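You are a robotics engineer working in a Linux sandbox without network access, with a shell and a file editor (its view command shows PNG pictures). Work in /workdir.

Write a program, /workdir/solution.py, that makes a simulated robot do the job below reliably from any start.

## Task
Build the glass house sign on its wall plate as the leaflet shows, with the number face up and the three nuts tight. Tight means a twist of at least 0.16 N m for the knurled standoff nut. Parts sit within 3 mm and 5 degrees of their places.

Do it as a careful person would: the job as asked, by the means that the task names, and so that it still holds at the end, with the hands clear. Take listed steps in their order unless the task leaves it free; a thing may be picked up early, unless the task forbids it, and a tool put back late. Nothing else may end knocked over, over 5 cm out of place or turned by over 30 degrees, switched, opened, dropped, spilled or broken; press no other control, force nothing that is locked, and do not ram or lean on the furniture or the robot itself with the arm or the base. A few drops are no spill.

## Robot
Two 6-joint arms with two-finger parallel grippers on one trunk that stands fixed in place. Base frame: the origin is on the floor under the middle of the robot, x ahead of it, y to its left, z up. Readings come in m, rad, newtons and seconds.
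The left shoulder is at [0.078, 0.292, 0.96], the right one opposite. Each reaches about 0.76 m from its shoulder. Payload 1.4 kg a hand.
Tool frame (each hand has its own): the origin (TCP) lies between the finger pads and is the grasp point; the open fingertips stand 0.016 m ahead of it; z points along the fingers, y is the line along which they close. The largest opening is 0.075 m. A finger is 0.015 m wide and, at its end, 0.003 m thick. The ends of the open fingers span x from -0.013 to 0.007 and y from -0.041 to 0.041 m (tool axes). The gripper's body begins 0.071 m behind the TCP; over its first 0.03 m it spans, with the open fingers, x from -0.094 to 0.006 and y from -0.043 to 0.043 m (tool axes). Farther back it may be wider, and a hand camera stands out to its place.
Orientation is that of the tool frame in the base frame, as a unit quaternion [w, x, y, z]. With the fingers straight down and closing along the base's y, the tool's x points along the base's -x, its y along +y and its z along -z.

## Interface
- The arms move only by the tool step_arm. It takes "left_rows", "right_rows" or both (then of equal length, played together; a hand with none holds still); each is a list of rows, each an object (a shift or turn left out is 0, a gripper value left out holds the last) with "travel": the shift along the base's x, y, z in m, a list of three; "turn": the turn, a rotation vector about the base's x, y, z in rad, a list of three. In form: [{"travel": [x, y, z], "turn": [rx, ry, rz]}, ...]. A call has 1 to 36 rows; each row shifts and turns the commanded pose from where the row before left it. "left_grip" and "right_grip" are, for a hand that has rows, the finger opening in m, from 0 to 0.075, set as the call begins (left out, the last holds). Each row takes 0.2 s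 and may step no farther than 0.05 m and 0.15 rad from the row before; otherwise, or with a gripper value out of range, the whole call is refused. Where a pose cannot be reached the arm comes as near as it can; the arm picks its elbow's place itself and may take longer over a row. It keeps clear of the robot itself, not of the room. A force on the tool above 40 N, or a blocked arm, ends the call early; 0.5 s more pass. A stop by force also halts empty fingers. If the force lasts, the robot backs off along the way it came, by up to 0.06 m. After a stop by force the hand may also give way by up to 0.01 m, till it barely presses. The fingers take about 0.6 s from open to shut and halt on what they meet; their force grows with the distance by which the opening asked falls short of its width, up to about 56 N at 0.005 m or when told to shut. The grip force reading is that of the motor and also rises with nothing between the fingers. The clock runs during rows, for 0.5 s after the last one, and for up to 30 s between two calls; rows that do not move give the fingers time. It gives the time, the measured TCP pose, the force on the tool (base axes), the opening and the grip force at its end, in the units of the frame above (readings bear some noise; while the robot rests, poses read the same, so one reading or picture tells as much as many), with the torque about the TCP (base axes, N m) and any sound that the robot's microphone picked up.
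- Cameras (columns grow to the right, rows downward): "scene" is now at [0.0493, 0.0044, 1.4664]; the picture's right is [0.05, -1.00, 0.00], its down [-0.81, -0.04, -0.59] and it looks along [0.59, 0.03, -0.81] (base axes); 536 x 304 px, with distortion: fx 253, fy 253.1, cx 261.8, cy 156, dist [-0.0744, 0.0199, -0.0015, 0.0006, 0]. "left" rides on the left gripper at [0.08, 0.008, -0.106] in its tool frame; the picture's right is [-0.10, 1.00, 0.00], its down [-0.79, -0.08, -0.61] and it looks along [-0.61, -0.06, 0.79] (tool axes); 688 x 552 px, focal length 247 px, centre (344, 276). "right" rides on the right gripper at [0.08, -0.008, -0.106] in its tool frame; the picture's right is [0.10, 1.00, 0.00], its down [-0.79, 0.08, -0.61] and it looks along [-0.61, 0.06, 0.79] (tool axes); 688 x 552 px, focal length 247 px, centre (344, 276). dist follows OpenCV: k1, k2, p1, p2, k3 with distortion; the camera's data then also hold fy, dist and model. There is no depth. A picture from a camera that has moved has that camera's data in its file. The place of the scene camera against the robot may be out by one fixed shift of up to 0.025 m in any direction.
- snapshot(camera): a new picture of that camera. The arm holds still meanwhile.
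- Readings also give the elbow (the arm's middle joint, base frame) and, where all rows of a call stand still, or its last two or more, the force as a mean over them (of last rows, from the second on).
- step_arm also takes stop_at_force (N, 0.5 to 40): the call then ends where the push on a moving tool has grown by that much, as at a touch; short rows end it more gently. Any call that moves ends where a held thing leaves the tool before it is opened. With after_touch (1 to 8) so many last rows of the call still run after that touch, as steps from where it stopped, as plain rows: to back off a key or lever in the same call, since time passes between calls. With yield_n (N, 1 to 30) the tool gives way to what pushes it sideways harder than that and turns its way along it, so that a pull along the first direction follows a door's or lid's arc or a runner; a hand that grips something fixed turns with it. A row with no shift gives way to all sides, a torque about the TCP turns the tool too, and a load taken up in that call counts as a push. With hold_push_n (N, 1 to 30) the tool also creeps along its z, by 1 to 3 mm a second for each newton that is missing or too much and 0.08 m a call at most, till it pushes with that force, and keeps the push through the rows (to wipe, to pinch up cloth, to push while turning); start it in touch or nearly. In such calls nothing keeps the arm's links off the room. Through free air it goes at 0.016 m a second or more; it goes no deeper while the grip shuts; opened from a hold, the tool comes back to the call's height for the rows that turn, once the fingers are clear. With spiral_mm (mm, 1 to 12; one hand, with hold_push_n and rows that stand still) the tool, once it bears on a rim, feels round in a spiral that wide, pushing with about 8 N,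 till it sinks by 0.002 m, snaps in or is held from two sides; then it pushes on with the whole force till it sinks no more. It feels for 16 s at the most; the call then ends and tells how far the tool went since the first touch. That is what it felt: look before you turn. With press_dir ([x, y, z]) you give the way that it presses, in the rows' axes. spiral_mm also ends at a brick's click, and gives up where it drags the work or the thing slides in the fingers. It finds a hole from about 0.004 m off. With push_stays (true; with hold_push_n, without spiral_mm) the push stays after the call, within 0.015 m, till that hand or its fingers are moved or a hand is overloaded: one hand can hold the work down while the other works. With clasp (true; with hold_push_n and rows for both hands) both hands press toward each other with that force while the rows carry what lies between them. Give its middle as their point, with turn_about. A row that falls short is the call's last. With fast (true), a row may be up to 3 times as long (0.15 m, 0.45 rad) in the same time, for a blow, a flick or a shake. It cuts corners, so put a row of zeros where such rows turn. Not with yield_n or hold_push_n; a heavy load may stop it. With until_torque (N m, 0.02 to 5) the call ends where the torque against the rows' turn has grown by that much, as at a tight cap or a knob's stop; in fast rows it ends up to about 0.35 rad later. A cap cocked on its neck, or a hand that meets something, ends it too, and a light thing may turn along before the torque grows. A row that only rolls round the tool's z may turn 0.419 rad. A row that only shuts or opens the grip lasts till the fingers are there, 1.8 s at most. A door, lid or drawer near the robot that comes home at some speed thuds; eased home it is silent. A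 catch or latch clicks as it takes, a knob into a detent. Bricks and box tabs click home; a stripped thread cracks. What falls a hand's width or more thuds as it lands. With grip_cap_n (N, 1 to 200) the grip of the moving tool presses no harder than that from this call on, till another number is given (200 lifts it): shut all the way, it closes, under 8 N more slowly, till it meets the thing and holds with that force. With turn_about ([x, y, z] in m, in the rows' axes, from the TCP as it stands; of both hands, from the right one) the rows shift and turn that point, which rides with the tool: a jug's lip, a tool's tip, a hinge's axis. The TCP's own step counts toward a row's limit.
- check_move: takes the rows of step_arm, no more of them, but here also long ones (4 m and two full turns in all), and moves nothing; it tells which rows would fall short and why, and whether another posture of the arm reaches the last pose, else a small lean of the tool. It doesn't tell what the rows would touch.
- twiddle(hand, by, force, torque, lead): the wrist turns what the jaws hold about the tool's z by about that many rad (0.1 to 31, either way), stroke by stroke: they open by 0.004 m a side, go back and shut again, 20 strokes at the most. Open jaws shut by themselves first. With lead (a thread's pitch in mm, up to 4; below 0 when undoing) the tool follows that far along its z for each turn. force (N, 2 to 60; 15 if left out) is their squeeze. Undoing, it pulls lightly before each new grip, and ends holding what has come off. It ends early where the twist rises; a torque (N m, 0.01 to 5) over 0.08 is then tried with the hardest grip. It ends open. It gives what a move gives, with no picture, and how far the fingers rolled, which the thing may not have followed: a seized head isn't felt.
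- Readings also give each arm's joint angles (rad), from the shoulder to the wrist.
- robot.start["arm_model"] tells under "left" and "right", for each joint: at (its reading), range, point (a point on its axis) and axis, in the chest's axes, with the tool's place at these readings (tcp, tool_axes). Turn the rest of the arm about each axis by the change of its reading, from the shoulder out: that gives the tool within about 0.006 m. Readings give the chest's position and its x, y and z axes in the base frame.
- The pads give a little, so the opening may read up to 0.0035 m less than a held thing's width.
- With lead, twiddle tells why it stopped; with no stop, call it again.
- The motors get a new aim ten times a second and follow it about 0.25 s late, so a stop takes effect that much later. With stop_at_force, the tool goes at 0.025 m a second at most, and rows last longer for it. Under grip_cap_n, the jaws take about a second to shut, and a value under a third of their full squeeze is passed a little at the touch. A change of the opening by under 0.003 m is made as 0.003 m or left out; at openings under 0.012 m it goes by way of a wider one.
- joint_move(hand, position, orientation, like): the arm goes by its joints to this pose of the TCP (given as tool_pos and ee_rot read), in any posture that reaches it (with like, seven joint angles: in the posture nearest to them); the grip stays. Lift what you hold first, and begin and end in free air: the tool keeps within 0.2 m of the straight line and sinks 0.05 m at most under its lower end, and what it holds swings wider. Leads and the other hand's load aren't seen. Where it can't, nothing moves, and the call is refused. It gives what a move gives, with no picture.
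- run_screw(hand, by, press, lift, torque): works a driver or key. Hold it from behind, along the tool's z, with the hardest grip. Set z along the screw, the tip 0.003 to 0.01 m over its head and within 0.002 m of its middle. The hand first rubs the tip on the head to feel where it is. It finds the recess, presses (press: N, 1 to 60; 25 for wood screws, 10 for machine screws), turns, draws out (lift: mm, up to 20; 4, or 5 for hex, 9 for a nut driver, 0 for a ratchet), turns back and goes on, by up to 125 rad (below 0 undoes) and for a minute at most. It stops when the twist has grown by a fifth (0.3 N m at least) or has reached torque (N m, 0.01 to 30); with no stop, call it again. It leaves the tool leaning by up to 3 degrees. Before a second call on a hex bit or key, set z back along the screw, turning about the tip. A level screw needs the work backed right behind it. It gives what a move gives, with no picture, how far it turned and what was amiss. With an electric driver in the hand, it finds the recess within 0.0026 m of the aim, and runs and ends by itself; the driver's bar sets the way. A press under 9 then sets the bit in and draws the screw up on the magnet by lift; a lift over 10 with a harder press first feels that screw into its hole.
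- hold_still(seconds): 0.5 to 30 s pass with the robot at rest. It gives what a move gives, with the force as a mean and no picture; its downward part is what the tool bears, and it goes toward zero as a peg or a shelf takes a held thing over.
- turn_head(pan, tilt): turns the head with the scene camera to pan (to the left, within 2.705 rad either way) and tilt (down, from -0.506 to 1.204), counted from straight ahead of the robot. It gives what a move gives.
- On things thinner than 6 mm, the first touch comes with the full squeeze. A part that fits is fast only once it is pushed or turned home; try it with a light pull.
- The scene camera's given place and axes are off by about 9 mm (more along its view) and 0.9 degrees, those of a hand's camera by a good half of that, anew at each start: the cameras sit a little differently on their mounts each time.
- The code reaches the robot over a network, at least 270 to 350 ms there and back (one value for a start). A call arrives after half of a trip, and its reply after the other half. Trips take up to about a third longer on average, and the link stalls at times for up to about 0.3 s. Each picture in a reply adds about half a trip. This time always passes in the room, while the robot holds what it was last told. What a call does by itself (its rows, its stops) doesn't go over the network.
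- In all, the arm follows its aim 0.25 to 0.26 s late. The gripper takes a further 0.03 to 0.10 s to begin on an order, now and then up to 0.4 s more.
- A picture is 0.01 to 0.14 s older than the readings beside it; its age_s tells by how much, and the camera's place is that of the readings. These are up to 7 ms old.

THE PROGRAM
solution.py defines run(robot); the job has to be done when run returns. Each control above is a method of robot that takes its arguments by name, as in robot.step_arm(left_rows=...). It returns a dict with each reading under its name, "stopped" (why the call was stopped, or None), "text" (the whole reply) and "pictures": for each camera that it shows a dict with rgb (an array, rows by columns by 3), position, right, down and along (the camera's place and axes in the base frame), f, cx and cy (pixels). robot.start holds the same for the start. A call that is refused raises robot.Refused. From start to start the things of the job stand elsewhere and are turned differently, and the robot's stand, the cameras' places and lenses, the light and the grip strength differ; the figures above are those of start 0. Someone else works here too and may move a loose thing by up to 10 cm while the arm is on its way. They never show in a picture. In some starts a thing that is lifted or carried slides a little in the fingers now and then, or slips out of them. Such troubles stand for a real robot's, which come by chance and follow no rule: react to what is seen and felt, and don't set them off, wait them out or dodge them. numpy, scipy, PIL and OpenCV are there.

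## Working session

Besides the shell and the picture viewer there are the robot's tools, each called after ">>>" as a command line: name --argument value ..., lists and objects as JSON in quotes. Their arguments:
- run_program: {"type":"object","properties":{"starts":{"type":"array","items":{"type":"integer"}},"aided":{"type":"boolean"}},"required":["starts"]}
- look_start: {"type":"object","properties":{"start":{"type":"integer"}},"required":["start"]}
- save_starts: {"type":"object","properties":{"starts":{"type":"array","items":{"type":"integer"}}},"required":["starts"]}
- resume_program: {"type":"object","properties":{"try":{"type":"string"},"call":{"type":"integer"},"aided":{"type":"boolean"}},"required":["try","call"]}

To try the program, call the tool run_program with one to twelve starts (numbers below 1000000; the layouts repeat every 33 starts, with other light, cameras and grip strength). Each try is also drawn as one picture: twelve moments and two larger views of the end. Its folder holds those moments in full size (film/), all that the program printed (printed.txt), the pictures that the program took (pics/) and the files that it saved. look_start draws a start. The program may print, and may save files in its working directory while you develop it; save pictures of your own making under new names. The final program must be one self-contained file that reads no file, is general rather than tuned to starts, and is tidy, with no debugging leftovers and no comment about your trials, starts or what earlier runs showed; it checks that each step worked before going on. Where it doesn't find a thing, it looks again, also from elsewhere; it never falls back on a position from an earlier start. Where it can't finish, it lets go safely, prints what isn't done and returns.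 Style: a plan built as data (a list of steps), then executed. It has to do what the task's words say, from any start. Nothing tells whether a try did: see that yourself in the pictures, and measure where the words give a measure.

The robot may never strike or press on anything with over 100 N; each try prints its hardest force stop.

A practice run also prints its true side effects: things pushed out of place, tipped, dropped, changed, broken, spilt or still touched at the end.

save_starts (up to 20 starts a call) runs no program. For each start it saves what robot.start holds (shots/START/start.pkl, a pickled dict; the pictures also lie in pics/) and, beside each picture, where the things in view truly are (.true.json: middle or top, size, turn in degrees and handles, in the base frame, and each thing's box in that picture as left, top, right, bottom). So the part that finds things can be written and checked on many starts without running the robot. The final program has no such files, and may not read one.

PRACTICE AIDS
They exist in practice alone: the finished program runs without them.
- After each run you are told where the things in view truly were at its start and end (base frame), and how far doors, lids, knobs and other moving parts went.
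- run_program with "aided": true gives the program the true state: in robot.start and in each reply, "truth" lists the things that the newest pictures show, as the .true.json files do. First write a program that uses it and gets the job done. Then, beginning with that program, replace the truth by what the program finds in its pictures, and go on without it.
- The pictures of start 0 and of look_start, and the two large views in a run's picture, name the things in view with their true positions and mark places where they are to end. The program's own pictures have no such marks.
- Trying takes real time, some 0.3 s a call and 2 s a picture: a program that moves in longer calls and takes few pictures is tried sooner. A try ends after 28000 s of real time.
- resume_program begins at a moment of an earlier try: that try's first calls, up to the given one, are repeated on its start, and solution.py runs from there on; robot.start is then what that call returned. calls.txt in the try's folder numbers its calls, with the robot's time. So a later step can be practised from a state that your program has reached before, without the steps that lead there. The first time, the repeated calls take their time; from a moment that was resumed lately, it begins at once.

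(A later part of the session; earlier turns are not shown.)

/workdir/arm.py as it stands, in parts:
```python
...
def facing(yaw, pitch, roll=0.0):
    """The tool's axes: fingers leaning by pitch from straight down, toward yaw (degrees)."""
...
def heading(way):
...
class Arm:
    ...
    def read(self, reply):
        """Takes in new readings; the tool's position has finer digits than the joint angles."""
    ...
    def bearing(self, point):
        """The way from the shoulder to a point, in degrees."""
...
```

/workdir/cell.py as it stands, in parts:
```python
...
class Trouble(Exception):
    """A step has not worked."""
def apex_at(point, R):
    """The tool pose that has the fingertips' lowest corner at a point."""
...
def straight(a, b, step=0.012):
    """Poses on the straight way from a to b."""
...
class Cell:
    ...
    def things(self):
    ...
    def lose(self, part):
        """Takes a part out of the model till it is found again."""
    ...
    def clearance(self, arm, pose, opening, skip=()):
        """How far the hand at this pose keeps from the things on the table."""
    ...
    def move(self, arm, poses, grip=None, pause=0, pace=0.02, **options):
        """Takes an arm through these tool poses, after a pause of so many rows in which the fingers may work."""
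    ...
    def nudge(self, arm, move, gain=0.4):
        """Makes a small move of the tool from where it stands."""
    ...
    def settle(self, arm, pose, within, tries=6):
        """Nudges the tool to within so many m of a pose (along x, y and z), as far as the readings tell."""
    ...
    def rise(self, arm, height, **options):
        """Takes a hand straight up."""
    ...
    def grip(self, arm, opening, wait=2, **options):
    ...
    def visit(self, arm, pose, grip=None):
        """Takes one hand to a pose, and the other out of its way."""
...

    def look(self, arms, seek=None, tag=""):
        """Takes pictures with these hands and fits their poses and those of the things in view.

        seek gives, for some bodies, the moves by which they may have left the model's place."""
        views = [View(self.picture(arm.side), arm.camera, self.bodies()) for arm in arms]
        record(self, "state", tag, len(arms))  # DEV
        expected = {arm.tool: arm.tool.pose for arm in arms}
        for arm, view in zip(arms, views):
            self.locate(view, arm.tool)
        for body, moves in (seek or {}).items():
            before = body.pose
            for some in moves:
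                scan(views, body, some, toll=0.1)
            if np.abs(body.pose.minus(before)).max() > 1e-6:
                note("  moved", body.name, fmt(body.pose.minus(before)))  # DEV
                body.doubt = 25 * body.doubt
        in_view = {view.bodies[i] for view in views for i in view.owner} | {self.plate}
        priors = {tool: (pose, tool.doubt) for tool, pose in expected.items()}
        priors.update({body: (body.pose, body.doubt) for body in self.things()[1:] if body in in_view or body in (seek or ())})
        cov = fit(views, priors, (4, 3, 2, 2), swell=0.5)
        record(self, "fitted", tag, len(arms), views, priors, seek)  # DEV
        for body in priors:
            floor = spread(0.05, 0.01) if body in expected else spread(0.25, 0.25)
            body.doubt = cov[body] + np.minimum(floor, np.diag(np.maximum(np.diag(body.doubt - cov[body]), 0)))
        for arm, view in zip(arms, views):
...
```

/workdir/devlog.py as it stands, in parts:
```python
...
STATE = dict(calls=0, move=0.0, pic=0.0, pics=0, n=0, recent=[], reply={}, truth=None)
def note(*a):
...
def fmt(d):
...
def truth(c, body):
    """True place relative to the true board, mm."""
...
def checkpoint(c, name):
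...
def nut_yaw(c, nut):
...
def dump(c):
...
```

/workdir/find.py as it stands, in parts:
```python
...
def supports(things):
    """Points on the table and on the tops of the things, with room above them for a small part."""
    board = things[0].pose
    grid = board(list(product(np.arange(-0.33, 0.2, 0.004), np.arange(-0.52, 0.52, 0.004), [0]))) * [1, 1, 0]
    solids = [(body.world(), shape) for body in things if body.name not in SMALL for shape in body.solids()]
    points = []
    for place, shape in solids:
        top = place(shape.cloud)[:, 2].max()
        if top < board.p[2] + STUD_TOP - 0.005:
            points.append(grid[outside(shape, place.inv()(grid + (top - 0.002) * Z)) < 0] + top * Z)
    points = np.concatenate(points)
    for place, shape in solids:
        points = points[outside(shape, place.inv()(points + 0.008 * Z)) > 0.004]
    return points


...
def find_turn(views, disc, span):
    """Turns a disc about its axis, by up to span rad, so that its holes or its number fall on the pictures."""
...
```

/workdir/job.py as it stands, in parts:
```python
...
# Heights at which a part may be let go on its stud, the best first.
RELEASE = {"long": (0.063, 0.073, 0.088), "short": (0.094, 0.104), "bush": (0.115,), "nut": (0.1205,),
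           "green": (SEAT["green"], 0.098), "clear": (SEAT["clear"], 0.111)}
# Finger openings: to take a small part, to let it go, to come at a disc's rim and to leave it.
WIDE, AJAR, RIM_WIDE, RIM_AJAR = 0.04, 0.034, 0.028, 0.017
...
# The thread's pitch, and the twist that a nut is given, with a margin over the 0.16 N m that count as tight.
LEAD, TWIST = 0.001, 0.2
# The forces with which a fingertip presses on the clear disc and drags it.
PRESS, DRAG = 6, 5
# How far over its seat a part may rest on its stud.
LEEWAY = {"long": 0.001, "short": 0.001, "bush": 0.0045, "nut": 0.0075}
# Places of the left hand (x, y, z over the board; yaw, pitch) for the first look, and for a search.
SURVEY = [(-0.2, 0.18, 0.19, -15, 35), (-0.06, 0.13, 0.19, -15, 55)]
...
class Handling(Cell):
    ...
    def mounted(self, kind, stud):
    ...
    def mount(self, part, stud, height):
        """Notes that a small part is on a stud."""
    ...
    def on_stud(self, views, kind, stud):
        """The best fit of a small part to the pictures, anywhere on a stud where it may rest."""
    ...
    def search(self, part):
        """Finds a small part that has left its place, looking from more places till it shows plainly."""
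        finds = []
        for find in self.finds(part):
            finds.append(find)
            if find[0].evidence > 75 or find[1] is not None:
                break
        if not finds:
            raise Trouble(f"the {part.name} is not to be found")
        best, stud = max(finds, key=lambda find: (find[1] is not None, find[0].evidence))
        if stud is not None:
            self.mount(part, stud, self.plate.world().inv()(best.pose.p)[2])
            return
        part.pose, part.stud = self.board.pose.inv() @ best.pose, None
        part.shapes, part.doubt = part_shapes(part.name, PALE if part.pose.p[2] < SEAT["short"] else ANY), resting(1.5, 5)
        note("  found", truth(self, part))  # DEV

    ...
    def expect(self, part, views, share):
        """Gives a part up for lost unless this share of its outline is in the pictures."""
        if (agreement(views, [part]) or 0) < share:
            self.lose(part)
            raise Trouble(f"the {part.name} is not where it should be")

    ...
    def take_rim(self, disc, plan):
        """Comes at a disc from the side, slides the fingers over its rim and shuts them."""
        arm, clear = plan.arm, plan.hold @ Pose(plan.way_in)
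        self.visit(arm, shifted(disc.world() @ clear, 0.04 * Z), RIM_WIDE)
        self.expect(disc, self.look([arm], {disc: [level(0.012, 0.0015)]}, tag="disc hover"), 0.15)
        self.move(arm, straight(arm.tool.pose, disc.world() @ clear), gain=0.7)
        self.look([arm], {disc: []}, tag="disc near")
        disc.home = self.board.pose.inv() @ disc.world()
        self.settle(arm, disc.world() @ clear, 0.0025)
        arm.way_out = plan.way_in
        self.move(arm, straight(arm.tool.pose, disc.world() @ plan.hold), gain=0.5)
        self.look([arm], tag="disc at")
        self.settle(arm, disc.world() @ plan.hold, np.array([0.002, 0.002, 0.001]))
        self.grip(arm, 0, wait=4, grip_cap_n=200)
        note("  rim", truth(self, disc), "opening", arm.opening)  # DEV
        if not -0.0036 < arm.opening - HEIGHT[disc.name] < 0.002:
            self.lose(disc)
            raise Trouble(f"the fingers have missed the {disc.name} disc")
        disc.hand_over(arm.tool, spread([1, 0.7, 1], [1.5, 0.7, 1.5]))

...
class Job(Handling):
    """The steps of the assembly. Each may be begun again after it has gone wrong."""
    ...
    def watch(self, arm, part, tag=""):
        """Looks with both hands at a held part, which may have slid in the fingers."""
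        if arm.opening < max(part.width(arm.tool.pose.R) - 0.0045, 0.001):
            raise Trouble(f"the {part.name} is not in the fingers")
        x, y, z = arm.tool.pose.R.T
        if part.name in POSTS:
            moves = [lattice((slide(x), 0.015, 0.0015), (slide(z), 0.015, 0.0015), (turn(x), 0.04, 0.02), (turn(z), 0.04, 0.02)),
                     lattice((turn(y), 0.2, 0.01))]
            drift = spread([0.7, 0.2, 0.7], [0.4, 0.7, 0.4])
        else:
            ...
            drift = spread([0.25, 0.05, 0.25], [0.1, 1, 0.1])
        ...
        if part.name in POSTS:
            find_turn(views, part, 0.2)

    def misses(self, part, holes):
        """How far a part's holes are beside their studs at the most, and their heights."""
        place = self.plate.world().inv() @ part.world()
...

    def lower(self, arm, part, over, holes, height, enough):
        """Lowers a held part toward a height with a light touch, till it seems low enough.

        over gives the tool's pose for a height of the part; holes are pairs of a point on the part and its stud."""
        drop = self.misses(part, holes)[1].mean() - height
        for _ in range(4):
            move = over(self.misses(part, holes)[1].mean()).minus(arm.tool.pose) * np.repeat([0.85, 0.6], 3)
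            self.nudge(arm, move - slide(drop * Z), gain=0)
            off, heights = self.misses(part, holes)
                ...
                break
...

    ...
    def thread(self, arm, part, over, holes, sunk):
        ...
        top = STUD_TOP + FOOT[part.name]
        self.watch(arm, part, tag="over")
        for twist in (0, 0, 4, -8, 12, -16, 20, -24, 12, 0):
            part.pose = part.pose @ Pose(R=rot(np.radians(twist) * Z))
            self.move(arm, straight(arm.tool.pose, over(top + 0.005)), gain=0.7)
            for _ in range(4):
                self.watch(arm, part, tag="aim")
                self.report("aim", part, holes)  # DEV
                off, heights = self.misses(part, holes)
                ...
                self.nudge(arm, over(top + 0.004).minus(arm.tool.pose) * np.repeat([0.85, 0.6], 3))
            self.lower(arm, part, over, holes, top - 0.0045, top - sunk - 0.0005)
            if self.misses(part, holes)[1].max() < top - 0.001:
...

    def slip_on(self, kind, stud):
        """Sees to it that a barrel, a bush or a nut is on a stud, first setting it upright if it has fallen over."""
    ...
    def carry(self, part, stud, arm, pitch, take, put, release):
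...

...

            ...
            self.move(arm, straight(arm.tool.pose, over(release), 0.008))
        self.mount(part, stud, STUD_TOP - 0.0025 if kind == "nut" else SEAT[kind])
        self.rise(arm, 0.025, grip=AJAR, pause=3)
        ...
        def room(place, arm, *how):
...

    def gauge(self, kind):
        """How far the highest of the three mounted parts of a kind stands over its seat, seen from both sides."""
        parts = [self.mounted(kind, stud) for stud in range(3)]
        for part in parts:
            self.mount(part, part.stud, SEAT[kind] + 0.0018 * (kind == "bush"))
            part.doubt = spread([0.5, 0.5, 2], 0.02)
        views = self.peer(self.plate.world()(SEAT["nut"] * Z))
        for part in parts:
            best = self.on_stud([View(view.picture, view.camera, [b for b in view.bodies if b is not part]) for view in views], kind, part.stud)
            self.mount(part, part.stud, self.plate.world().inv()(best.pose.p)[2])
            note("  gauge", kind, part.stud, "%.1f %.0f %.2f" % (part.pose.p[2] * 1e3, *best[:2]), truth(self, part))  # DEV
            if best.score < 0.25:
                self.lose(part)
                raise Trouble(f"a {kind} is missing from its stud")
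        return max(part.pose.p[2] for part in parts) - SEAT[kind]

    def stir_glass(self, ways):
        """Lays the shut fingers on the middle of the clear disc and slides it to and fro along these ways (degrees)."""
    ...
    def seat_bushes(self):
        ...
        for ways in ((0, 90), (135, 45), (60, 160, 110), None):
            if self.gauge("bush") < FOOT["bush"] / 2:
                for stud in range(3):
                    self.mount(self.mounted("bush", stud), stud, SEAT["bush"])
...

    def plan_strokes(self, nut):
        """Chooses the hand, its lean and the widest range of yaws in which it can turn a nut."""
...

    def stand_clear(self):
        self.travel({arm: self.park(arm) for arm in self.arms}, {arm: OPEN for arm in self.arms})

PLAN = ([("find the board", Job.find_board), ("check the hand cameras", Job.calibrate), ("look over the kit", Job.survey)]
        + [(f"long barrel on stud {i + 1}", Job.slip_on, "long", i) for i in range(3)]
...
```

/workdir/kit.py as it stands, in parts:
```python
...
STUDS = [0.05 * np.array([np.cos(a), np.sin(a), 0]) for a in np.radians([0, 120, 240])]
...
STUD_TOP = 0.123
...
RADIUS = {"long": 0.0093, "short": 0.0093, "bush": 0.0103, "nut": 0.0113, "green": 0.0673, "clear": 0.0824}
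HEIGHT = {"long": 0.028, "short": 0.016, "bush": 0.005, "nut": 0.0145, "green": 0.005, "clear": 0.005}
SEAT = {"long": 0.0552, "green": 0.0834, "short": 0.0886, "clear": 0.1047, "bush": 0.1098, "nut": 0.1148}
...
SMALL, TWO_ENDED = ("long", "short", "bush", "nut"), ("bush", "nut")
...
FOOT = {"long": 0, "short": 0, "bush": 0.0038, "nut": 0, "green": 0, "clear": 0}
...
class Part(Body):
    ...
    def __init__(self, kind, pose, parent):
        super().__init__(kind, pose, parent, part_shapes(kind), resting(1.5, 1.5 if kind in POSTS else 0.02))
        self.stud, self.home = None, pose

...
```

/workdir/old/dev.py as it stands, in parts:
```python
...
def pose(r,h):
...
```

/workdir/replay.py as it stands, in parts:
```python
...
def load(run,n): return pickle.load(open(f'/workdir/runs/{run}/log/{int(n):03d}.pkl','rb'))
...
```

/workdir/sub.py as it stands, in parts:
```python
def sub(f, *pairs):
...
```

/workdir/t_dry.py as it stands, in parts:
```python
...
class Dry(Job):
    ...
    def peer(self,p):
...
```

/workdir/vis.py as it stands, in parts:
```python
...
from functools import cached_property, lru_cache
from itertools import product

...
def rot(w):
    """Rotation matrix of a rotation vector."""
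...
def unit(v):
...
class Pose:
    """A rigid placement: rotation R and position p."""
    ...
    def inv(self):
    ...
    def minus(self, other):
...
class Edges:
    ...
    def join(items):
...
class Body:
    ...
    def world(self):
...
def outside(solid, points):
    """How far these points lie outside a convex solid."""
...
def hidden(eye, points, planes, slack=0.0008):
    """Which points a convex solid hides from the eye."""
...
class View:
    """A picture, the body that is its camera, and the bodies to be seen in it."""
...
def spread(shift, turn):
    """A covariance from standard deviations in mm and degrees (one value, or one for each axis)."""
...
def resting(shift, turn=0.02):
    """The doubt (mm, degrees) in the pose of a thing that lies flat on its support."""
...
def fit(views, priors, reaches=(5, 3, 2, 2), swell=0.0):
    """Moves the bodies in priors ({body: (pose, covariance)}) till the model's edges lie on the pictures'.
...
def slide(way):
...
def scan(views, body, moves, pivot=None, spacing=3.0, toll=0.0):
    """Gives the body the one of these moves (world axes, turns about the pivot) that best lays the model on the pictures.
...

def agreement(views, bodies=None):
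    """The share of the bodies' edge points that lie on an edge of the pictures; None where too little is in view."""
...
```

View /workdir/tmp/a.png

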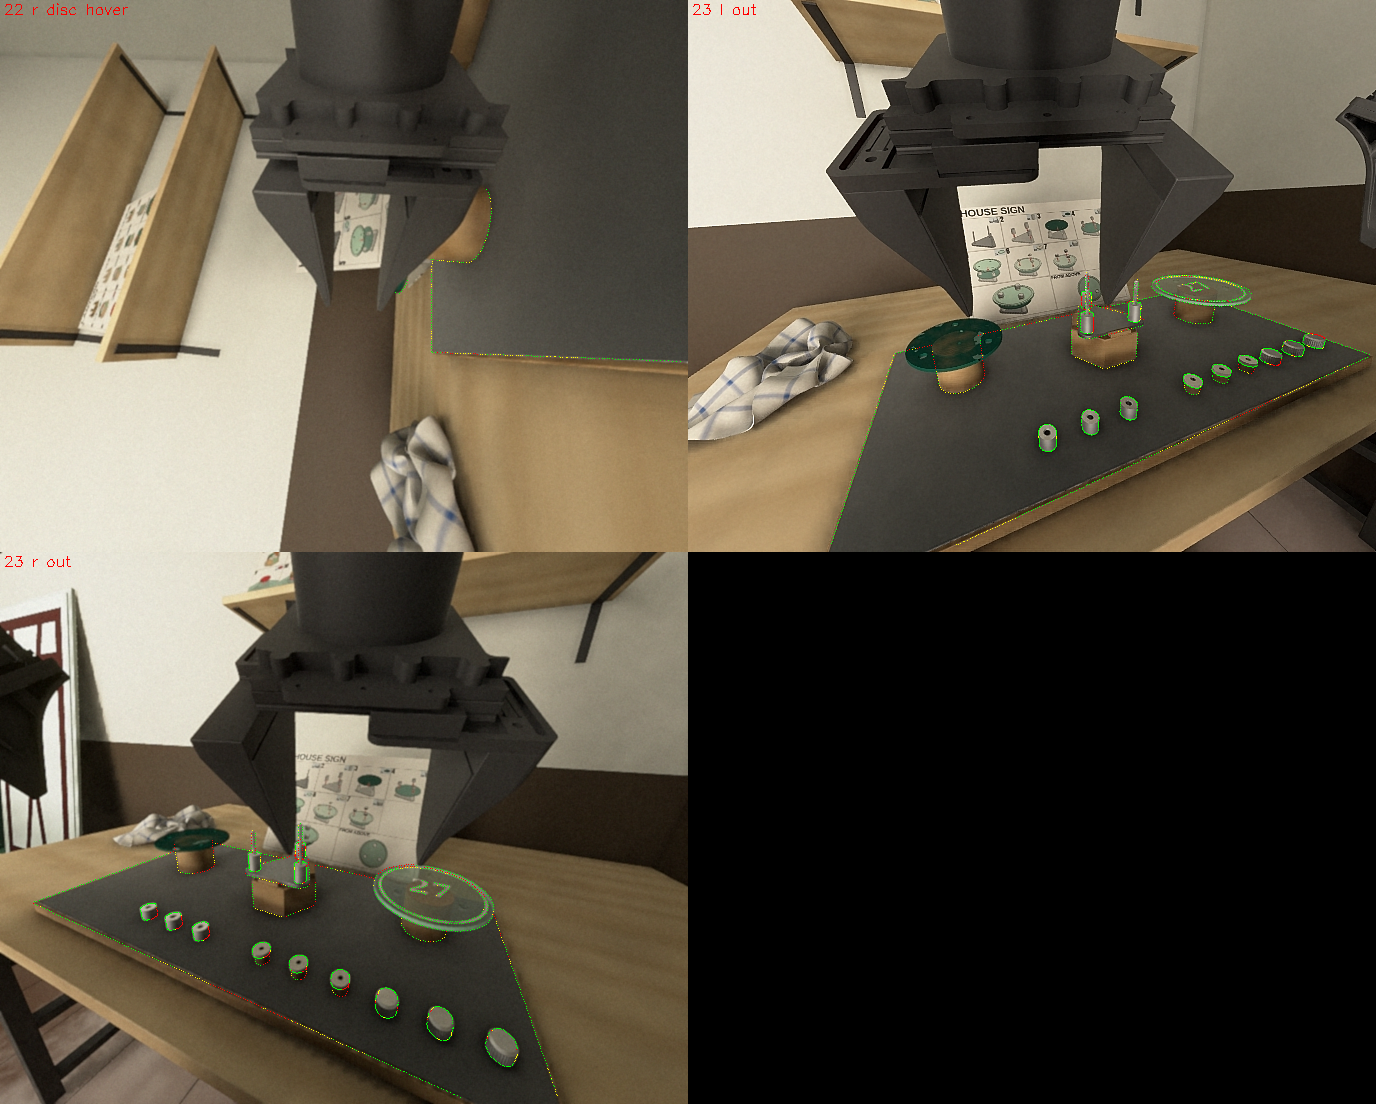

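```bash
cd /workdir && for s in 19 22 27 11 20 14; do echo "== $s"; awk '/has come off its stud/{c++} c>=1' runs/024_start$s/dev.txt | grep -E "guess|confirm|on stud|found|come off" | cut -c1-140 | head -9; done
```

```text
== 19
TROUBLE nut tight on stud 1 the nut has come off its stud 881.2
  guess [-41.3 -32.0 66.9] None 17 0.59 [-0. -1.  0.]
  confirm long 41 0.48 short 25 0.43 bush 31 0.43 nut 43 0.53 [-36.2 -34.0 62.9] [0. 0. 1.]
  guess [-24.8 -42.4 122.1] 2 12 0.55 [0. 0. 1.]
  on stud 21 0.39 [-25.0 -43.3 115.6]
  guess [-22.8 55.2 66.9] None 10 0.42 [-0.7 -0.7  0. ]
  guess [-25.7 -42.3 122.0] 2 32 0.45 [0. 0. 1.]
  guess [-28.4 -50.4 66.9] None 29 0.68 [-0. -1.  0.]
  confirm long 26 0.44 short 47 0.57 bush 44 0.68 nut 64 0.65 [-29.4 -49.4 66.9] [0.26 0.97 0.  ]
== 22
TROUBLE nut tight on stud 1 the nut has come off its stud 1013.6
  guess [-37.2 -30.4 62.8] None 16 0.55 [0. 0. 1.]
  confirm long 31 0.49 short 26 0.49 bush 20 0.40 nut 20 0.43 [-36.2 -31.4 62.8] [0. 0. 1.]
  guess [118.0 24.0 10.3] None 15 0.78 [-0.7  0.7  0. ]
  confirm long 0 0.30 short 4 0.36 bush 2 0.34 nut 9 0.43 [113.1 19.0 10.3] [-0.5  -0.87  0.  ]
  guess [110.0 24.0 10.3] None 13 0.64 [-1.  0.  0.]
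  confirm long 2 0.33 short 6 0.39 bush 0 0.30 nut 6 0.40 [109.1 19.0 10.3] [-0.26 -0.97  0.  ]
  guess [-30.8 -50.4 66.7] None 26 0.57 [-1.  0.  0.]
  confirm long 25 0.45 short 48 0.54 bush 31 0.49 nut 55 0.57 [-29.8 -48.4 66.7] [0.26 0.97 0.  ]
== 27
TROUBLE nut tight on stud 1 the nut has come off its stud 915.1
  guess [-36.4 -31.2 62.8] None 21 0.57 [0. 0. 1.]
  confirm long 37 0.51 short 28 0.49 bush 26 0.43 nut 29 0.49 [-36.4 -30.2 62.8] [0. 0. 1.]
  guess [-4.4 -47.2 117.3] None 13 0.57 [0. 0. 1.]
  confirm long -59 0.10 short -53 0.07 bush -52 0.06 nut -47 0.07 [0.6 -42.2 117.3] [0. 0. 1.]
  guess [66.0 -52.8 117.3] None 12 0.56 [0. 0. 1.]
  confirm long -44 0.13 short -37 0.16 bush -45 0.14 nut -26 0.18 [62.0 -50.8 117.3] [0. 0. 1.]
  guess [-28.4 -50.4 66.8] None 30 0.67 [-0. -1.  0.]
  confirm long 35 0.46 short 45 0.54 bush 30 0.49 nut 61 0.61 [-30.4 -49.4 66.8] [0.26 0.97 0.  ]
== 11
TROUBLE nut tight on stud 2 the nut has come off its stud 1252.2
  guess [-36.4 -31.2 62.8] None 20 0.56 [0. 0. 1.]
  confirm long 41 0.55 short 33 0.55 bush 30 0.47 nut 33 0.61 [-41.4 -28.2 66.8] [-0.26 -0.97  0.  ]
  guess [-24.9 44.4 122.6] 1 12 0.46 [0. 0. 1.]
  on stud 58 0.54 [-25.0 43.3 115.1]
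## 17 nut tight on stud 3
TROUBLE nut tight on stud 3 the nut has come off its stud 1658.5
  guess [-36.4 -32.0 63.3] None 20 0.56 [0. 0. 1.]
  confirm long 42 0.56 short 33 0.53 bush 32 0.47 nut 34 0.53 [-36.4 -34.0 63.3] [0. 0. 1.]
== 20
TROUBLE nut tight on stud 3 the nut has come off its stud 1649.0
  guess [19.6 -64.8 122.3] None 8 0.41 [-0.7  0.7  0. ]
  guess [-42.0 34.4 122.3] None 8 0.41 [ 0.7 -0.7  0. ]
  guess [31.6 -60.0 118.2] None 7 0.46 [0. 0. 1.]
  confirm long -22 0.21 short -21 0.21 bush 2 0.31 nut -8 0.27 [31.6 -59.0 118.2] [0. 0. 1.]
  guess [-27.6 -41.6 117.8] None 40 0.48 [0. 0. 1.]
  confirm long 39 0.37 short 52 0.41 bush 4 0.31 nut 83 0.50 [-27.6 -41.6 117.8] [0. 0. 1.]
  found true [-26 -43 122] y-6 t0
TROUBLE nut tight on stud 3 the nut has slipped out of the fingers 1719.4
== 14
TROUBLE nut tight on stud 3 the nut has come off its stud 1553.1
  guess [-22.0 -45.6 121.2] None 21 0.62 [0. 1. 0.]
  confirm long 39 0.44 short 26 0.41 bush 16 0.39 nut 62 0.63 [-27.0 -42.6 121.2] [-0.97 -0.26  0.  ]
  guess [-26.3 -43.3 122.2] 2 12 0.46 [0. 0. 1.]
  guess [-23.9 -45.3 122.0] None 12 0.46 [-0.  0.  1.]
  guess [-28.4 -40.0 121.0] None 70 0.63 [-0.7  0.7  0. ]
  confirm long 72 0.42 short 71 0.45 bush 19 0.36 nut 120 0.60 [-26.4 -42.0 117.0] [0. 0. 1.]
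  found true [-26 -42 122] y-18 t0
TROUBLE nut tight on stud 3 the nut has slipped out of the fingers 1615.5
```

```bash
cd /workdir && grep -h "gauge nut" runs/024_*/dev.txt | cut -c1-60 | tr '\n' ';'; echo; grep -h "gauge bush" runs/024_*/dev.txt | awk '{print $4,$6,$(NF-2)}' | tr '\n' ';'; cat sub.py; cat t_dry.py
```

```text
  gauge nut 0 115.1 -8 0.25 true [ 50  -1 122] y-13 t0;  gauge nut 1 115.1 51 0.60 true [-24  44 122] y-7 t0;  gauge nut 2 115.1 56 0.62 true [-26 -43 122] y-3 t0;  gauge nut 0 115.1 5 0.33 true [ 50  -1 122] y-19 t0;  gauge nut 1 115.1 57 0.63 true [-24  44 122] y3 t0;  gauge nut 2 115.1 55 0.62 true [-26 -42 122] y-18 t0;  gauge nut 0 114.6 5 0.33 true [ 50  -1 122] y-15 t0;  gauge nut 1 115.1 49 0.59 true [-24  44 122] y9 t0;  gauge nut 2 114.6 45 0.56 true [-26 -43 122] y-2 t0;  gauge nut 0 115.1 -0 0.30 true [ 50  -1 122] y-8 t0;  gauge nut 1 114.6 53 0.61 true [-24  44 122] y-1 t0;  gauge nut 2 115.1 58 0.66 true [-26 -43 122] y-13 t0;  gauge nut 0 115.1 15 0.39 true [ 50  -1 122] y7 t0;  gauge nut 1 115.6 48 0.59 true [-24  44 122] y17 t0;  gauge nut 2 114.6 51 0.59 true [-26 -42 122] y5 t0;
109.1 0.58 110];109.1 0.65 110];109.6 0.79 110];109.6 0.46 110];110.1 0.71 110];110.1 0.79 110];109.1 0.47 110];109.6 0.73 110];110.6 0.80 110];109.1 0.45 110];113.0 0.70 114];109.6 0.80 110];109.1 0.42 110];109.1 0.63 110];109.1 0.78 110];110.1 0.61 110];109.1 0.71 110];109.6 0.78 110];109.1 0.44 110];109.6 0.70 110];110.1 0.75 110];113.0 0.52 114];113.5 0.76 114];113.5 0.80 114];109.6 0.59 110];110.1 0.78 110];110.6 0.81 110];109.1 0.52 110];109.6 0.74 110];113.0 0.81 114];109.1 0.50 110];109.6 0.73 110];110.1 0.81 110];109.6 0.56 110];109.6 0.76 110];109.1 0.80 110];109.1 0.53 110];110.1 0.75 110];110.1 0.81 110];112.5 0.50 114];110.1 0.69 110];113.0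 0.76 114];110.1 0.59 110];111.1 0.65 110];110.1 0.77 110];112.5 0.34 114];109.1 0.23 117];def sub(f, *pairs):
    s=open(f).read()
    for a,b in pairs:
        assert s.count(a)==1,(f,a,s.count(a))
        s=s.replace(a,b)
    open(f,'w').write(s)
import sys,time,pickle,types,json,glob
import job,cell,devlog
from job import *
V=len(sys.argv)>2
job.note=cell.note=lambda *a: print('   ',*a) if a[0]=='unreachable' or a[0].startswith('Traceback') or V and a[0].split()[0] in ('hold','strokes','stir') else None
job.checkpoint=lambda *a:None; job.dump=lambda *a:None
STATE['reply']={'time':0,'left_gripper_force':0,'right_gripper_force':0}
class Dry(Job):
    high=1; rows=0; worst=1
    def play(self,aims,grips=None,gain=0,wait=0,**o):
        self.rows+=max(len(a.rows(v)) for a,v in aims.items())+wait+5
        for arm,a in aims.items():
            arm.aim=a[-1]; arm.q=a[-1]+arm.sag(a[-1]); arm.tool.pose=arm.chain(arm.q)[0]
            arm.torque=np.array([0,0,0.5 if o.get('grip_cap_n',0)>30 else 0.1]); arm.force=np.zeros(3)
            if grips and arm in grips:
                g=grips[arm]
                if g==0:
                    p=min(self.parts,key=lambda p:np.linalg.norm(p.middle()-arm.tool.pose([0,0,.01]))-(RADIUS[p.name] if p.name in POSTS and abs(arm.tool.pose.R[2,1])>.7 else 0)); g=p.width(arm.tool.pose.R)
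                arm.opening=g
        return True
    def look(self,arms,seek=None,tag=''): return []
    def expect(self,*a): pass
    def kept(self,v): return [View(None,None,[])]
    def peer(self,p):
        v=Job.peer(self,p)
        if len(v)<2: print('   one peer',np.round(p,2))
        return v
    def on_stud(self,views,kind,stud):
        h=0.0038 if kind=='bush' and self.high>0 else 0; self.high-=kind=='bush'
        return Match(100,.9,Pose(self.stud(stud,SEAT[kind]+h)))
job.agreement=lambda *a:1; job.find_turn=lambda *a:None
import arm as A
A.FRICTION[:]=0; A.PLAY[:]=0
L=[(.5,0),(.5,.1),(.55,0),(.55,.05),(.6,-.1),(.6,.1),(.65,-.05),(.65,.1),(.5,-.1),(.6,0)]
for C in L[int(sys.argv[1])::2]:
    r=types.SimpleNamespace(start=pickle.load(open('shots/0/start.pkl','rb')),Refused=ZeroDivisionError)
    c=Dry(r); c.board.pose=Pose([*C,0.76]); t=time.time()
    ok=all(carry_out(c,s) for s in PLAN[2:])
    for o in OUTLOOKS: attempt(c,'outlook',Job.look_out,*o)
    attempt(c,'clear',Job.stand_clear)
    print(C,ok,'sim %.0f cpu %.0f'%(c.rows*.2,time.time()-t))
```

```bash
cd /workdir && cat > /tmp/ed.py <<'E'
from sub import sub
import re
# --- vision: a held part counts as moved only if it then fits plainly better
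sub('vis.py',('''def agreement(views, bodies=None):''','''def snugness(views, body, pose):
    """How well a body agrees with the pictures, on average, once it is fitted from a pose."""
    body.pose = pose
    fit(views, {body: (pose, spread(0.4, 1))}, (3, 2, 2))
    return np.mean([agreement([view], [body]) or 0 for view in views])


def agreement(views, bodies=None):'''))
sub('cell.py',('''            before = body.pose
            for some in moves:
                scan(views, body, some, toll=0.1)
            if np.abs(body.pose.minus(before)).max() > 1e-6:
                note("  moved", body.name, fmt(body.pose.minus(before)))  # DEV
                body.doubt = 25 * body.doubt
''','''            self.follow(views, body, moves)
'''),
('''    def look(self, arms, seek=None, tag=""):''','''    def follow(self, views, body, moves):
        """Finds a body that may have made these moves. A small part in the fingers is easily mixed up with what is behind it,
        so it has to fit plainly better at its new place."""
        before = body.pose
        for some in moves:
            scan(views, body, some, toll=0.1)
        after = body.pose
        if np.abs(after.minus(before)).max() > 1e-6:
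            wary = body.name in SMALL and body.parent not in self.things()
            moved = not wary or snugness(views, body, after) > snugness(views, body, before) + 0.125
            note("  moved" if moved else "  stays", body.name, fmt(after.minus(before)))  # DEV
            body.pose, body.doubt = (after, 25 * body.doubt) if moved else (before, 4 * body.doubt)

    def look(self, arms, seek=None, tag=""):'''))
sub('find.py',('''    for place, shape in solids:
        points = points[outside(shape, place.inv()(points + 0.008 * Z)) > 0.004]
''','''    for place, shape in solids:
        points = points[outside(shape, place.inv()(points + 0.008 * Z)) > 0.004]
        points = points[(points[:, 2] < board.p[2] + 0.01) | ~hidden(place.inv()(board.p + 9 * Z), place.inv()(points + 0.008 * Z), shape.planes)]
'''),
('''"""Points on the table and on the tops of the things, with room above them for a small part."""''','''"""Points on the table and on the open tops of the things, with room above them for a small part."""'''))
sub('kit.py',('self.stud, self.home = None, pose','self.stud, self.home, self.turns = None, pose, 0'))

s=open('job.py').read()
a=s.index('    def plan_strokes(self, nut):'); b=s.index('    def stand_clear(self):')
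s=s[:a]+'''    def on_nut(self, nut, yaw, pitch, height=0.002):
        """The tool's pose on a mounted nut, with the fingertips a little beyond its axis and so high over its seat."""
        return apex_at(self.stud(nut.stud, SEAT["nut"] + height) + 0.004 * rot(np.radians(yaw) * Z) @ X, facing(yaw, pitch))

    def plan_strokes(self, nut):
        """Chooses the hand, its lean and the widest range of yaws in which it can turn a nut."""
        choices = []
        skip = [self.plate] + [part for part in self.parts if part.stud == nut.stud]
        for arm, pitch, spare in product(self.arms, (45, 50, 55, 60, 65), (0.11, 0.07, 0.04)):
            yaws = []
            for way in (1, -1):
                for yaw in arm.bearing(nut.middle()) + way * np.arange(0, 46, 5):
                    poses = [self.on_nut(nut, yaw, pitch, height) for height in (0.028, 0)]
                    if arm.room(poses, spare) < spare or self.clearance(arm, poses[1], AJAR, skip) < 0.004:
                        break
                    yaws.append(yaw)
            if len(yaws) > 5:
                choices.append((np.ptp(yaws) - pitch - 3 * max(0, pitch - 55) + 500 * spare, arm.side, pitch, max(yaws), min(yaws)))
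        if not choices:
            raise Trouble("no hand can turn the nut")
        _, side, pitch, first, last = max(choices)
        note("strokes", side, pitch, round(first), round(last))  # DEV
        return self.arms[side == "right"], pitch, first, last

    def stroke(self, nut, arm, pitch, first, last, force, careful=False):
        """Turns a nut from one yaw to another with this grip, and gives the twist read at the end.

        A careful stroke looks at both of its ends and makes sure that the nut is there. One in which the fingers slide off is done again."""
        def round_to(end, grip, **options):
            start = heading(arm.tool.pose.R[:, 2])
            yaws = np.linspace(start, end, int(abs(end - start) / 7.5) + 2)[1:]
            self.move(arm, [self.on_nut(nut, yaw, pitch) for yaw in yaws], grip, pace=0.045, **options)

        def empty():
            return arm.opening < 2 * RADIUS["nut"] - 0.0036

        for careful in (careful, True, True):
            round_to(first, AJAR, pause=3, gain=0.5)
            if careful:
                self.look([arm], tag="nut")
            self.settle(arm, self.on_nut(nut, first, pitch), 0.002 if careful else 0.003)
            if careful:
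                self.grip(arm, 0, wait=4, grip_cap_n=force)
                if empty():
                    self.lose(nut)
                    raise Trouble("the nut has come off its stud")
            was = nut_yaw(self, nut)  # DEV
            round_to(last, 0, pause=0 if careful else 5, wait=2, grip_cap_n=force)
            twist = (arm.torque + np.cross(arm.tool.pose.p - nut.middle(), arm.force))[2]
            note("stroke", force, "nut %.0f" % ((nut_yaw(self, nut) - was - 10) % -360 + 10), "twist %.2f" % twist, "turns %.2f" % nut.turns, arm.force, STATE["reply"][arm.side + "_gripper_force"], fmt(arm.tool.pose.minus(self.on_nut(nut, last, pitch))), truth(self, nut), truth(self, self.plate), STATE["reply"]["time"])  # DEV
            if not empty():
                nut.turns += (first - last) / 360
                nut.pose.p[2] = SEAT["nut"] + LEAD * max(FREE_TURNS - nut.turns, 0)
                if careful:
                    self.look([arm], tag="nut end")
                return twist
        raise Trouble("the fingers keep sliding off the nut")

    def screw_on(self, stud):
        """Puts a nut on a stud, runs it down in long strokes and tightens it in short ones, till it holds against the pads."""
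        self.slip_on("nut", stud)
        nut = self.mounted("nut", stud)
        arm, pitch, first, last = self.plan_strokes(nut)
        middle, half = (first + last) / 2, min((first - last) / 2, 20)
        long, short = (nut, arm, pitch, first, last), (nut, arm, pitch, middle + half, middle - half)
        self.visit(arm, self.on_nut(nut, middle, pitch, 0.034), AJAR)
        self.look([arm], tag="nut")
        self.move(arm, straight(arm.tool.pose, self.on_nut(nut, middle, pitch)), gain=0.7)
        # A light grip can't pass on much twist, so the reading then shows the joints' friction.
        idle = np.mean([self.stroke(*short, LIGHT_GRIP, careful) for careful in (True, False)])
        for count in range(int((FREE_TURNS - nut.turns) * 360 / (first - last) + 0.2)):
            self.stroke(*long, FIRM_GRIP, count % 12 == 0)
        twists, enough = [], FREE_TURNS + 0.5
        while len(twists) < 3 or nut.turns < enough or np.median(twists[-3:]) < idle + TWIST:
            if len(twists) * 2 * half > 3 * 360:
                raise Trouble("the nut doesn't come tight")
            twists.append(self.stroke(*short, FIRM_GRIP if nut.turns < enough + 0.1 else FULL_GRIP))
        self.grip(arm, AJAR, wait=4)
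        self.rise(arm, 0.03)
        self.mount(nut, stud, SEAT["nut"])
        self.plate.doubt = self.plate.doubt + resting(0.7, 1.5)

    def inspect(self):
        """Checks that the nuts are all the way down, and tries any again that doesn't show so."""
        for stud in range(3):
            if not self.mounted("nut", stud) or self.mounted("nut", stud).turns < FREE_TURNS:
                self.screw_on(stud)
        for _ in range(2):
            high = [stud for stud, (height, _) in enumerate(self.gauge("nut")) if height > 0.0025]
            if not high:
                return
            for stud in high:
                self.screw_on(stud)
        raise Trouble("a nut stands high on its stud")

'''+s[b:]
a=s.index('    def gauge(self, kind):'); b=s.index('    def stir_glass(')
s=s[:a]+'''    def gauge(self, kind):
        """How far each of the three mounted parts of a kind stands over its seat, seen from both sides, and how plainly it shows."""
        parts, results = [self.mounted(kind, stud) for stud in range(3)], []
        for part in parts:
            self.mount(part, part.stud, SEAT[kind] + 0.0018 * (kind == "bush"))
            part.doubt = spread([0.5, 0.5, 2], 0.02)
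        views = self.peer(self.plate.world()(SEAT["nut"] * Z))
        for part in parts:
            best = self.on_stud([View(view.picture, view.camera, [b for b in view.bodies if b is not part]) for view in views], kind, part.stud)
            self.mount(part, part.stud, self.plate.world().inv()(best.pose.p)[2])
            results.append((part.pose.p[2] - SEAT[kind], best.score))
            note("  gauge", kind, part.stud, "%.1f %.0f %.2f" % (part.pose.p[2] * 1e3, *best[:2]), truth(self, part))  # DEV
        return results

'''+s[b:]
open('job.py','w').write(s)
sub('job.py',
('''            if self.gauge("bush") < FOOT["bush"] / 2:
''','''            heights, scores = zip(*self.gauge("bush"))
            if min(scores) < 0.25:
                self.lose(self.mounted("bush", np.argmin(scores)))
                raise Trouble("a bush is missing from its stud")
            if max(heights) < FOOT["bush"] / 2:
'''),
('''LEAD, TWIST = 0.001, 0.2
''','''LEAD, TWIST = 0.001, 0.2
# The height at which a nut takes its thread, and the turns from there to its seat.
THREAD_TOP = STUD_TOP - 0.0025
FREE_TURNS = (THREAD_TOP - SEAT["nut"]) / LEAD
LIGHT_GRIP, FIRM_GRIP, FULL_GRIP = 8, 48, 200
'''),
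('"nut": (0.1205,),\n','"nut": (0.1205,),\n'),
('self.mount(part, stud, STUD_TOP - 0.0025 if kind == "nut" else SEAT[kind])','self.mount(part, stud, THREAD_TOP if kind == "nut" else SEAT[kind])'),
('self.grip(arm, 0, wait=4, grip_cap_n=200)','self.grip(arm, 0, wait=4, grip_cap_n=FULL_GRIP)'),
('''        """Gives a part up for lost unless this share of its outline is in the pictures."""
        if (agreement(views, [part]) or 0) < share:
''','''        """Gives a part up for lost if it should be in view and less than this share of its outline is in the pictures."""
        seen = agreement(views, [part])
        if seen is not None and seen < share:
'''),
('''        self.look([arm], {disc: []}, tag="disc near")
''','''        self.expect(disc, self.look([arm], {disc: []}, tag="disc near"), 0.15)
'''),
# snap to a stud
('''        if stud is not None:
            self.mount(part, stud, self.plate.world().inv()(best.pose.p)[2])
            return
        part.pose, part.stud = self.board.pose.inv() @ best.pose, None
''','''        middle = self.plate.world().inv()(best.pose(HEIGHT[part.name] / 2 * Z))
        for i, place in enumerate(STUDS):
            if np.linalg.norm((middle - place)[:2]) < 0.005 and abs(middle[2] - SEAT[part.name] - HEIGHT[part.name] / 2) < 0.008:
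                stud = i
        if stud is not None and not self.mounted(part.name, stud):
            self.mount(part, stud, np.clip(middle[2] - HEIGHT[part.name] / 2 - SEAT[part.name], 0, LEEWAY[part.name]) + SEAT[part.name])
            return
        part.pose, part.stud, part.turns = self.board.pose.inv() @ best.pose, None, 0
'''),
# watch / thread / lower
('''        """Looks with both hands at a held part, which may have slid in the fingers."""''','''        """Looks with both hands at a held part, which may have slid in the fingers. Tells whether both pictures bear out its place."""'''),
('''            find_turn(views, part, 0.2)

''','''            find_turn(views, part, 0.2)
        return all(seen is None or seen > 0.35 for seen in (agreement([view], [part]) for view in views))

'''),
('''    def lower(self, arm, part, over, holes, height, enough):
        """Lowers a held part toward a height with a light touch, till it seems low enough.

        over gives the tool's pose for a height of the part; holes are pairs of a point on the part and its stud."""
        drop = self.misses(part, holes)[1].mean() - height
''','''    def lower(self, arm, part, over, holes, height, enough, short):
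        """Lowers a held part toward a height with a light touch, till it seems low enough.

        over gives the tool's pose for a height of the part; holes are pairs of a point on the part and its stud.
        Leaning fingers creep forward as they press, so the aim is short of the stud."""
        drop, ahead = self.misses(part, holes)[1].mean() - height, unit(arm.tool.pose.R[:, 2] * [1, 1, 0])
'''),
('self.nudge(arm, move - slide(drop * Z), gain=0)','self.nudge(arm, move - slide(drop * Z + short * ahead), gain=0)'),
('''        self.watch(arm, part, tag="over")
        for twist in (0, 0, 4, -8, 12, -16, 20, -24, 12, 0):
''','''        plain = self.watch(arm, part, tag="over")
        for twist, short in zip((0, 0, 4, -8, 12, -16, 20, -24, 12, 0), cycle((0.001, 0.0016, 0.0005))):
'''),
('''                self.watch(arm, part, tag="aim")
''','''                plain, before = self.watch(arm, part, tag="aim"), plain
                if not plain and not before:
                    raise Trouble(f"the {part.name} can't be made out in the fingers")
'''),
('top - 0.0045, top - sunk - 0.0005)','top - 0.0045, top - sunk - 0.0005, short * (part.name in SMALL))'),
)
sub('vis.py',('from itertools import product','from itertools import cycle, product'))
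s=open('job.py').read()
a=s.index('PLAN = ('); 
s=s[:a]+'''# A step's name, its action with any arguments, and whether the later steps depend on it.
Step = namedtuple("Step", "name action arguments vital", defaults=((), True))
PLAN = ([Step("find the board", Job.find_board), Step("check the hand cameras", Job.calibrate), Step("look over the kit", Job.survey)]
        + [Step(f"long barrel on stud {i + 1}", Job.slip_on, ("long", i)) for i in range(3)]
        + [Step("green disc", Job.lay_disc, ("green",))]
        + [Step(f"short barrel on stud {i + 1}", Job.slip_on, ("short", i)) for i in range(3)]
        + [Step("clear disc, number up", Job.lay_disc, ("clear",))]
        + [Step(f"bush on stud {i + 1}", Job.slip_on, ("bush", i)) for i in range(3)]
        + [Step("bushes down in the glass", Job.seat_bushes)]
        + [Step(f"nut tight on stud {i + 1}", Job.screw_on, (i,), False) for i in range(3)]
        + [Step("last look at the sign", Job.inspect, (), False)])
FREE_HANDS, STAND_CLEAR = Step("free the hands", Job.free_hands), Step("stand clear", Job.stand_clear)


def attempt(job, step):
    """Tells whether a step went through, and prints why if it didn't."""
    try:
        step.action(job, *step.arguments)
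    except Exception as trouble:
        if not isinstance(trouble, Trouble): note(__import__("traceback").format_exc())  # DEV
        print(f"{step.name}: {trouble}")
        note("TROUBLE", step.name, trouble, STATE["reply"].get("time"))  # DEV
        dump(job)  # DEV
        return False
    return True


def carry_out(job, step):
    """Tries a step several times, and frees the hands after each try that goes wrong."""
    for _ in range(4):
        if attempt(job, step):
            return True
        if not any(attempt(job, FREE_HANDS) for _ in range(3)):
            break
    return False


def run(robot):
    job, undone = Job(robot), []
    for i, step in enumerate(PLAN):
        note("##", i, step.name)  # DEV
        if not carry_out(job, step):
            undone += PLAN[i:] if step.vital else [step]
            if step.vital:
                break
        checkpoint(job, "%02d" % i)  # DEV
    if not carry_out(job, STAND_CLEAR):
        undone.append(STAND_CLEAR)
    print("Not done: " + "; ".join(step.name for step in undone) if undone else "The sign is built and its nuts are tight.")
'''
open('job.py','w').write(s)
sub('t_dry.py',("attempt(c,'outlook',Job.look_out,*o)","attempt(c,Step('outlook',Job.look_out,o))"),("attempt(c,'clear',Job.stand_clear)","attempt(c,STAND_CLEAR)"))
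E
cp /tmp/ed.py ed_tmp.py && python ed_tmp.py && rm ed_tmp.py && export OMP_NUM_THREADS=1 && (python t_dry.py 0 v > tmp/d0.txt 2>&1 & python t_dry.py 1 v > tmp/d1.txt 2>&1; wait; grep -v hold tmp/d0.txt tmp/d1.txt | cut -d: -f2- | tr '\n' ';' | sed 's/  */ /g; s/cpu [0-9]*;/\n/g')
```

```text
 stir left 45 -34 [-0.0 0.0 2.0 ; -0.0 -0.0 -0.0]; strokes right 45 76 -14; strokes right 45 85 -5; strokes right 45 77 -13;(0.5, 0) True sim 1170 
 stir left 45 -31 [-0.0 0.0 2.0 ; -0.0 -0.0 -0.0]; strokes right 50 64 -6; strokes right 45 81 -9; strokes right 45 74 -16;(0.55, 0) True sim 1151 
 stir right 45 20 [-0.0 -0.0 2.0 ; 0.0 -0.0 -0.0]; strokes right 55 59 -21; strokes right 45 70 -20; strokes right 45 62 -28;(0.6, -0.1) True sim 1145 
 stir right 50 23 [-0.0 -0.0 2.0 ; 0.0 -0.0 -0.0]; strokes right 55 31 11; strokes right 55 62 -8; strokes right 50 65 -25;(0.65, -0.05) True sim 1496 
 stir right 45 24 [-0.0 -0.0 2.0 ; 0.0 -0.0 -0.0]; strokes right 45 67 -23; strokes right 45 75 -15; strokes right 45 66 -24;(0.5, -0.1) True sim 1196 
 stir left 45 -24 [-0.0 0.0 2.0 ; -0.0 -0.0 -0.0]; strokes left 45 23 -67; strokes left 45 24 -66; strokes right 45 86 -4;(0.5, 0.1) True sim 1140 
 stir left 45 -27 [-0.0 0.0 2.0 ; -0.0 -0.0 -0.0]; strokes left 50 20 -70; strokes left 45 21 -69; strokes right 45 78 -12;(0.55, 0.05) True sim 1163 
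 stir left 45 -20 [-0.0 0.0 2.0 ; -0.0 -0.0 -0.0]; strokes left 50 16 -54; strokes left 45 28 -62; strokes left 45 20 -70;(0.6, 0.1) True sim 1163 
 stir left 45 -19 [-0.0 0.0 2.0 ; -0.0 -0.0 -0.0]; strokes left 55 -2 -32; strokes left 50 30 -60; strokes left 55 22 -68;(0.65, 0.1) True sim 1331 
 stir left 45 -29 [-0.0 0.0 2.0 ; -0.0 -0.0 -0.0]; strokes right 55 57 -3; strokes left 45 19 -71; strokes right 45 71 -19;(0.6, 0) True sim 1167 
```

```bash
cd /workdir && export OMP_NUM_THREADS=1 && cat > t_strokes.py <<'E'
import pickle,types,job
from job import *
for C in [(.65,-.05),(.65,0),(.65,.1),(.66,0),(.6,0)]:
    r=types.SimpleNamespace(start=pickle.load(open('shots/0/start.pkl','rb')))
    c=Job(r); c.board.pose=Pose([*C,0.76])
    n={}
    for p in c.parts:
        if p.name in POSTS: p.parent,p.pose=c.plate,Pose(SEAT[p.name]*Z)
        else: i=n[p.name]=n.get(p.name,-1)+1; c.mount(p,i,SEAT[p.name])
    nut=c.mounted('nut',0)
    skip = [c.plate] + [part for part in c.parts if part.stud == nut.stud]
    print(C)
    for arm, pitch in product(c.arms, (50, 55, 60, 65)):
        out=[]
        for spare in (0.11, 0.07, 0.04):
            yaws=[]; why=''
            for way in (1,-1):
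                for yaw in arm.bearing(nut.middle()) + way * np.arange(0, 46, 5):
                    poses = [c.on_nut(nut, yaw, pitch, height) for height in (0.028, 0)]
                    if arm.room(poses, spare) < spare: why+='r'; break
                    if c.clearance(arm, poses[1], AJAR, skip) < 0.004: why+='c'; break
                    yaws.append(yaw)
            out.append('%d%s'%(np.ptp(yaws) if yaws else -1,why))
        print('  ',arm.side,pitch,out)
E
python t_strokes.py | tr '\n' ' ' | sed 's/(0/\n(0/g; s/  */ /g'
```

```text
(0.65, -0.05) left 50 ['-1rr', '-1rr', '-1rr'] left 55 ['-1rr', '-1rr', '-1rr'] left 60 ['-1rr', '-1rr', '-1rr'] left 65 ['-1rr', '-1rr', '-1cc'] right 50 ['-1rr', '-1rr', '-1rr'] right 55 ['-1rr', '20rr', '25rc'] right 60 ['-1cc', '-1cc', '-1cc'] right 65 ['-1cc', '-1cc', '-1cc'] 
(0.65, 0) left 50 ['-1rr', '-1rr', '-1rr'] left 55 ['-1rr', '-1rr', '-1rr'] left 60 ['-1rr', '9cr', '14cr'] left 65 ['-1cc', '-1cc', '-1cc'] right 50 ['-1rr', '-1rr', '-1rr'] right 55 ['-1rr', '-1rr', '-1rr'] right 60 ['-1rr', '10rc', '15rc'] right 65 ['-1cc', '-1cc', '-1cc'] 
(0.65, 0.1) left 50 ['-1rr', '-1rr', '20rr'] left 55 ['20cr', '30cr', '35cr'] left 60 ['-1cc', '-1cc', '-1cc'] left 65 ['-1cc', '-1cc', '-1cc'] right 50 ['-1rr', '-1rr', '-1rr'] right 55 ['-1rr', '-1rr', '-1rr'] right 60 ['-1rr', '-1rr', '-1rr'] right 65 ['-1rr', '-1rr', '-1rr'] 
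(0.66, 0) left 50 ['-1rr', '-1rr', '-1rr'] left 55 ['-1rr', '-1rr', '-1rr'] left 60 ['-1rr', '-1rr', '-1rr'] left 65 ['-1rr', '-1cc', '-1cc'] right 50 ['-1rr', '-1rr', '-1rr'] right 55 ['-1rr', '-1rr', '-1rr'] right 60 ['-1rr', '-1rr', '-1rr'] right 65 ['-1rr', '-1cc', '-1cc'] 
(0.6, 0) left 50 ['-1rr', '30rr', '40rr'] left 55 ['40rr', '50cr', '50cr'] left 60 ['30cr', '39cr', '39cr'] left 65 ['-1cc', '-1cc', '-1cc'] right 50 ['-1rr', '30rr', '40rr'] right 55 ['35rc', '45rc', '45rc'] right 60 ['30rc', '40rc', '40rc'] right 65 ['-1cc', '-1cc', '-1cc'] 
```

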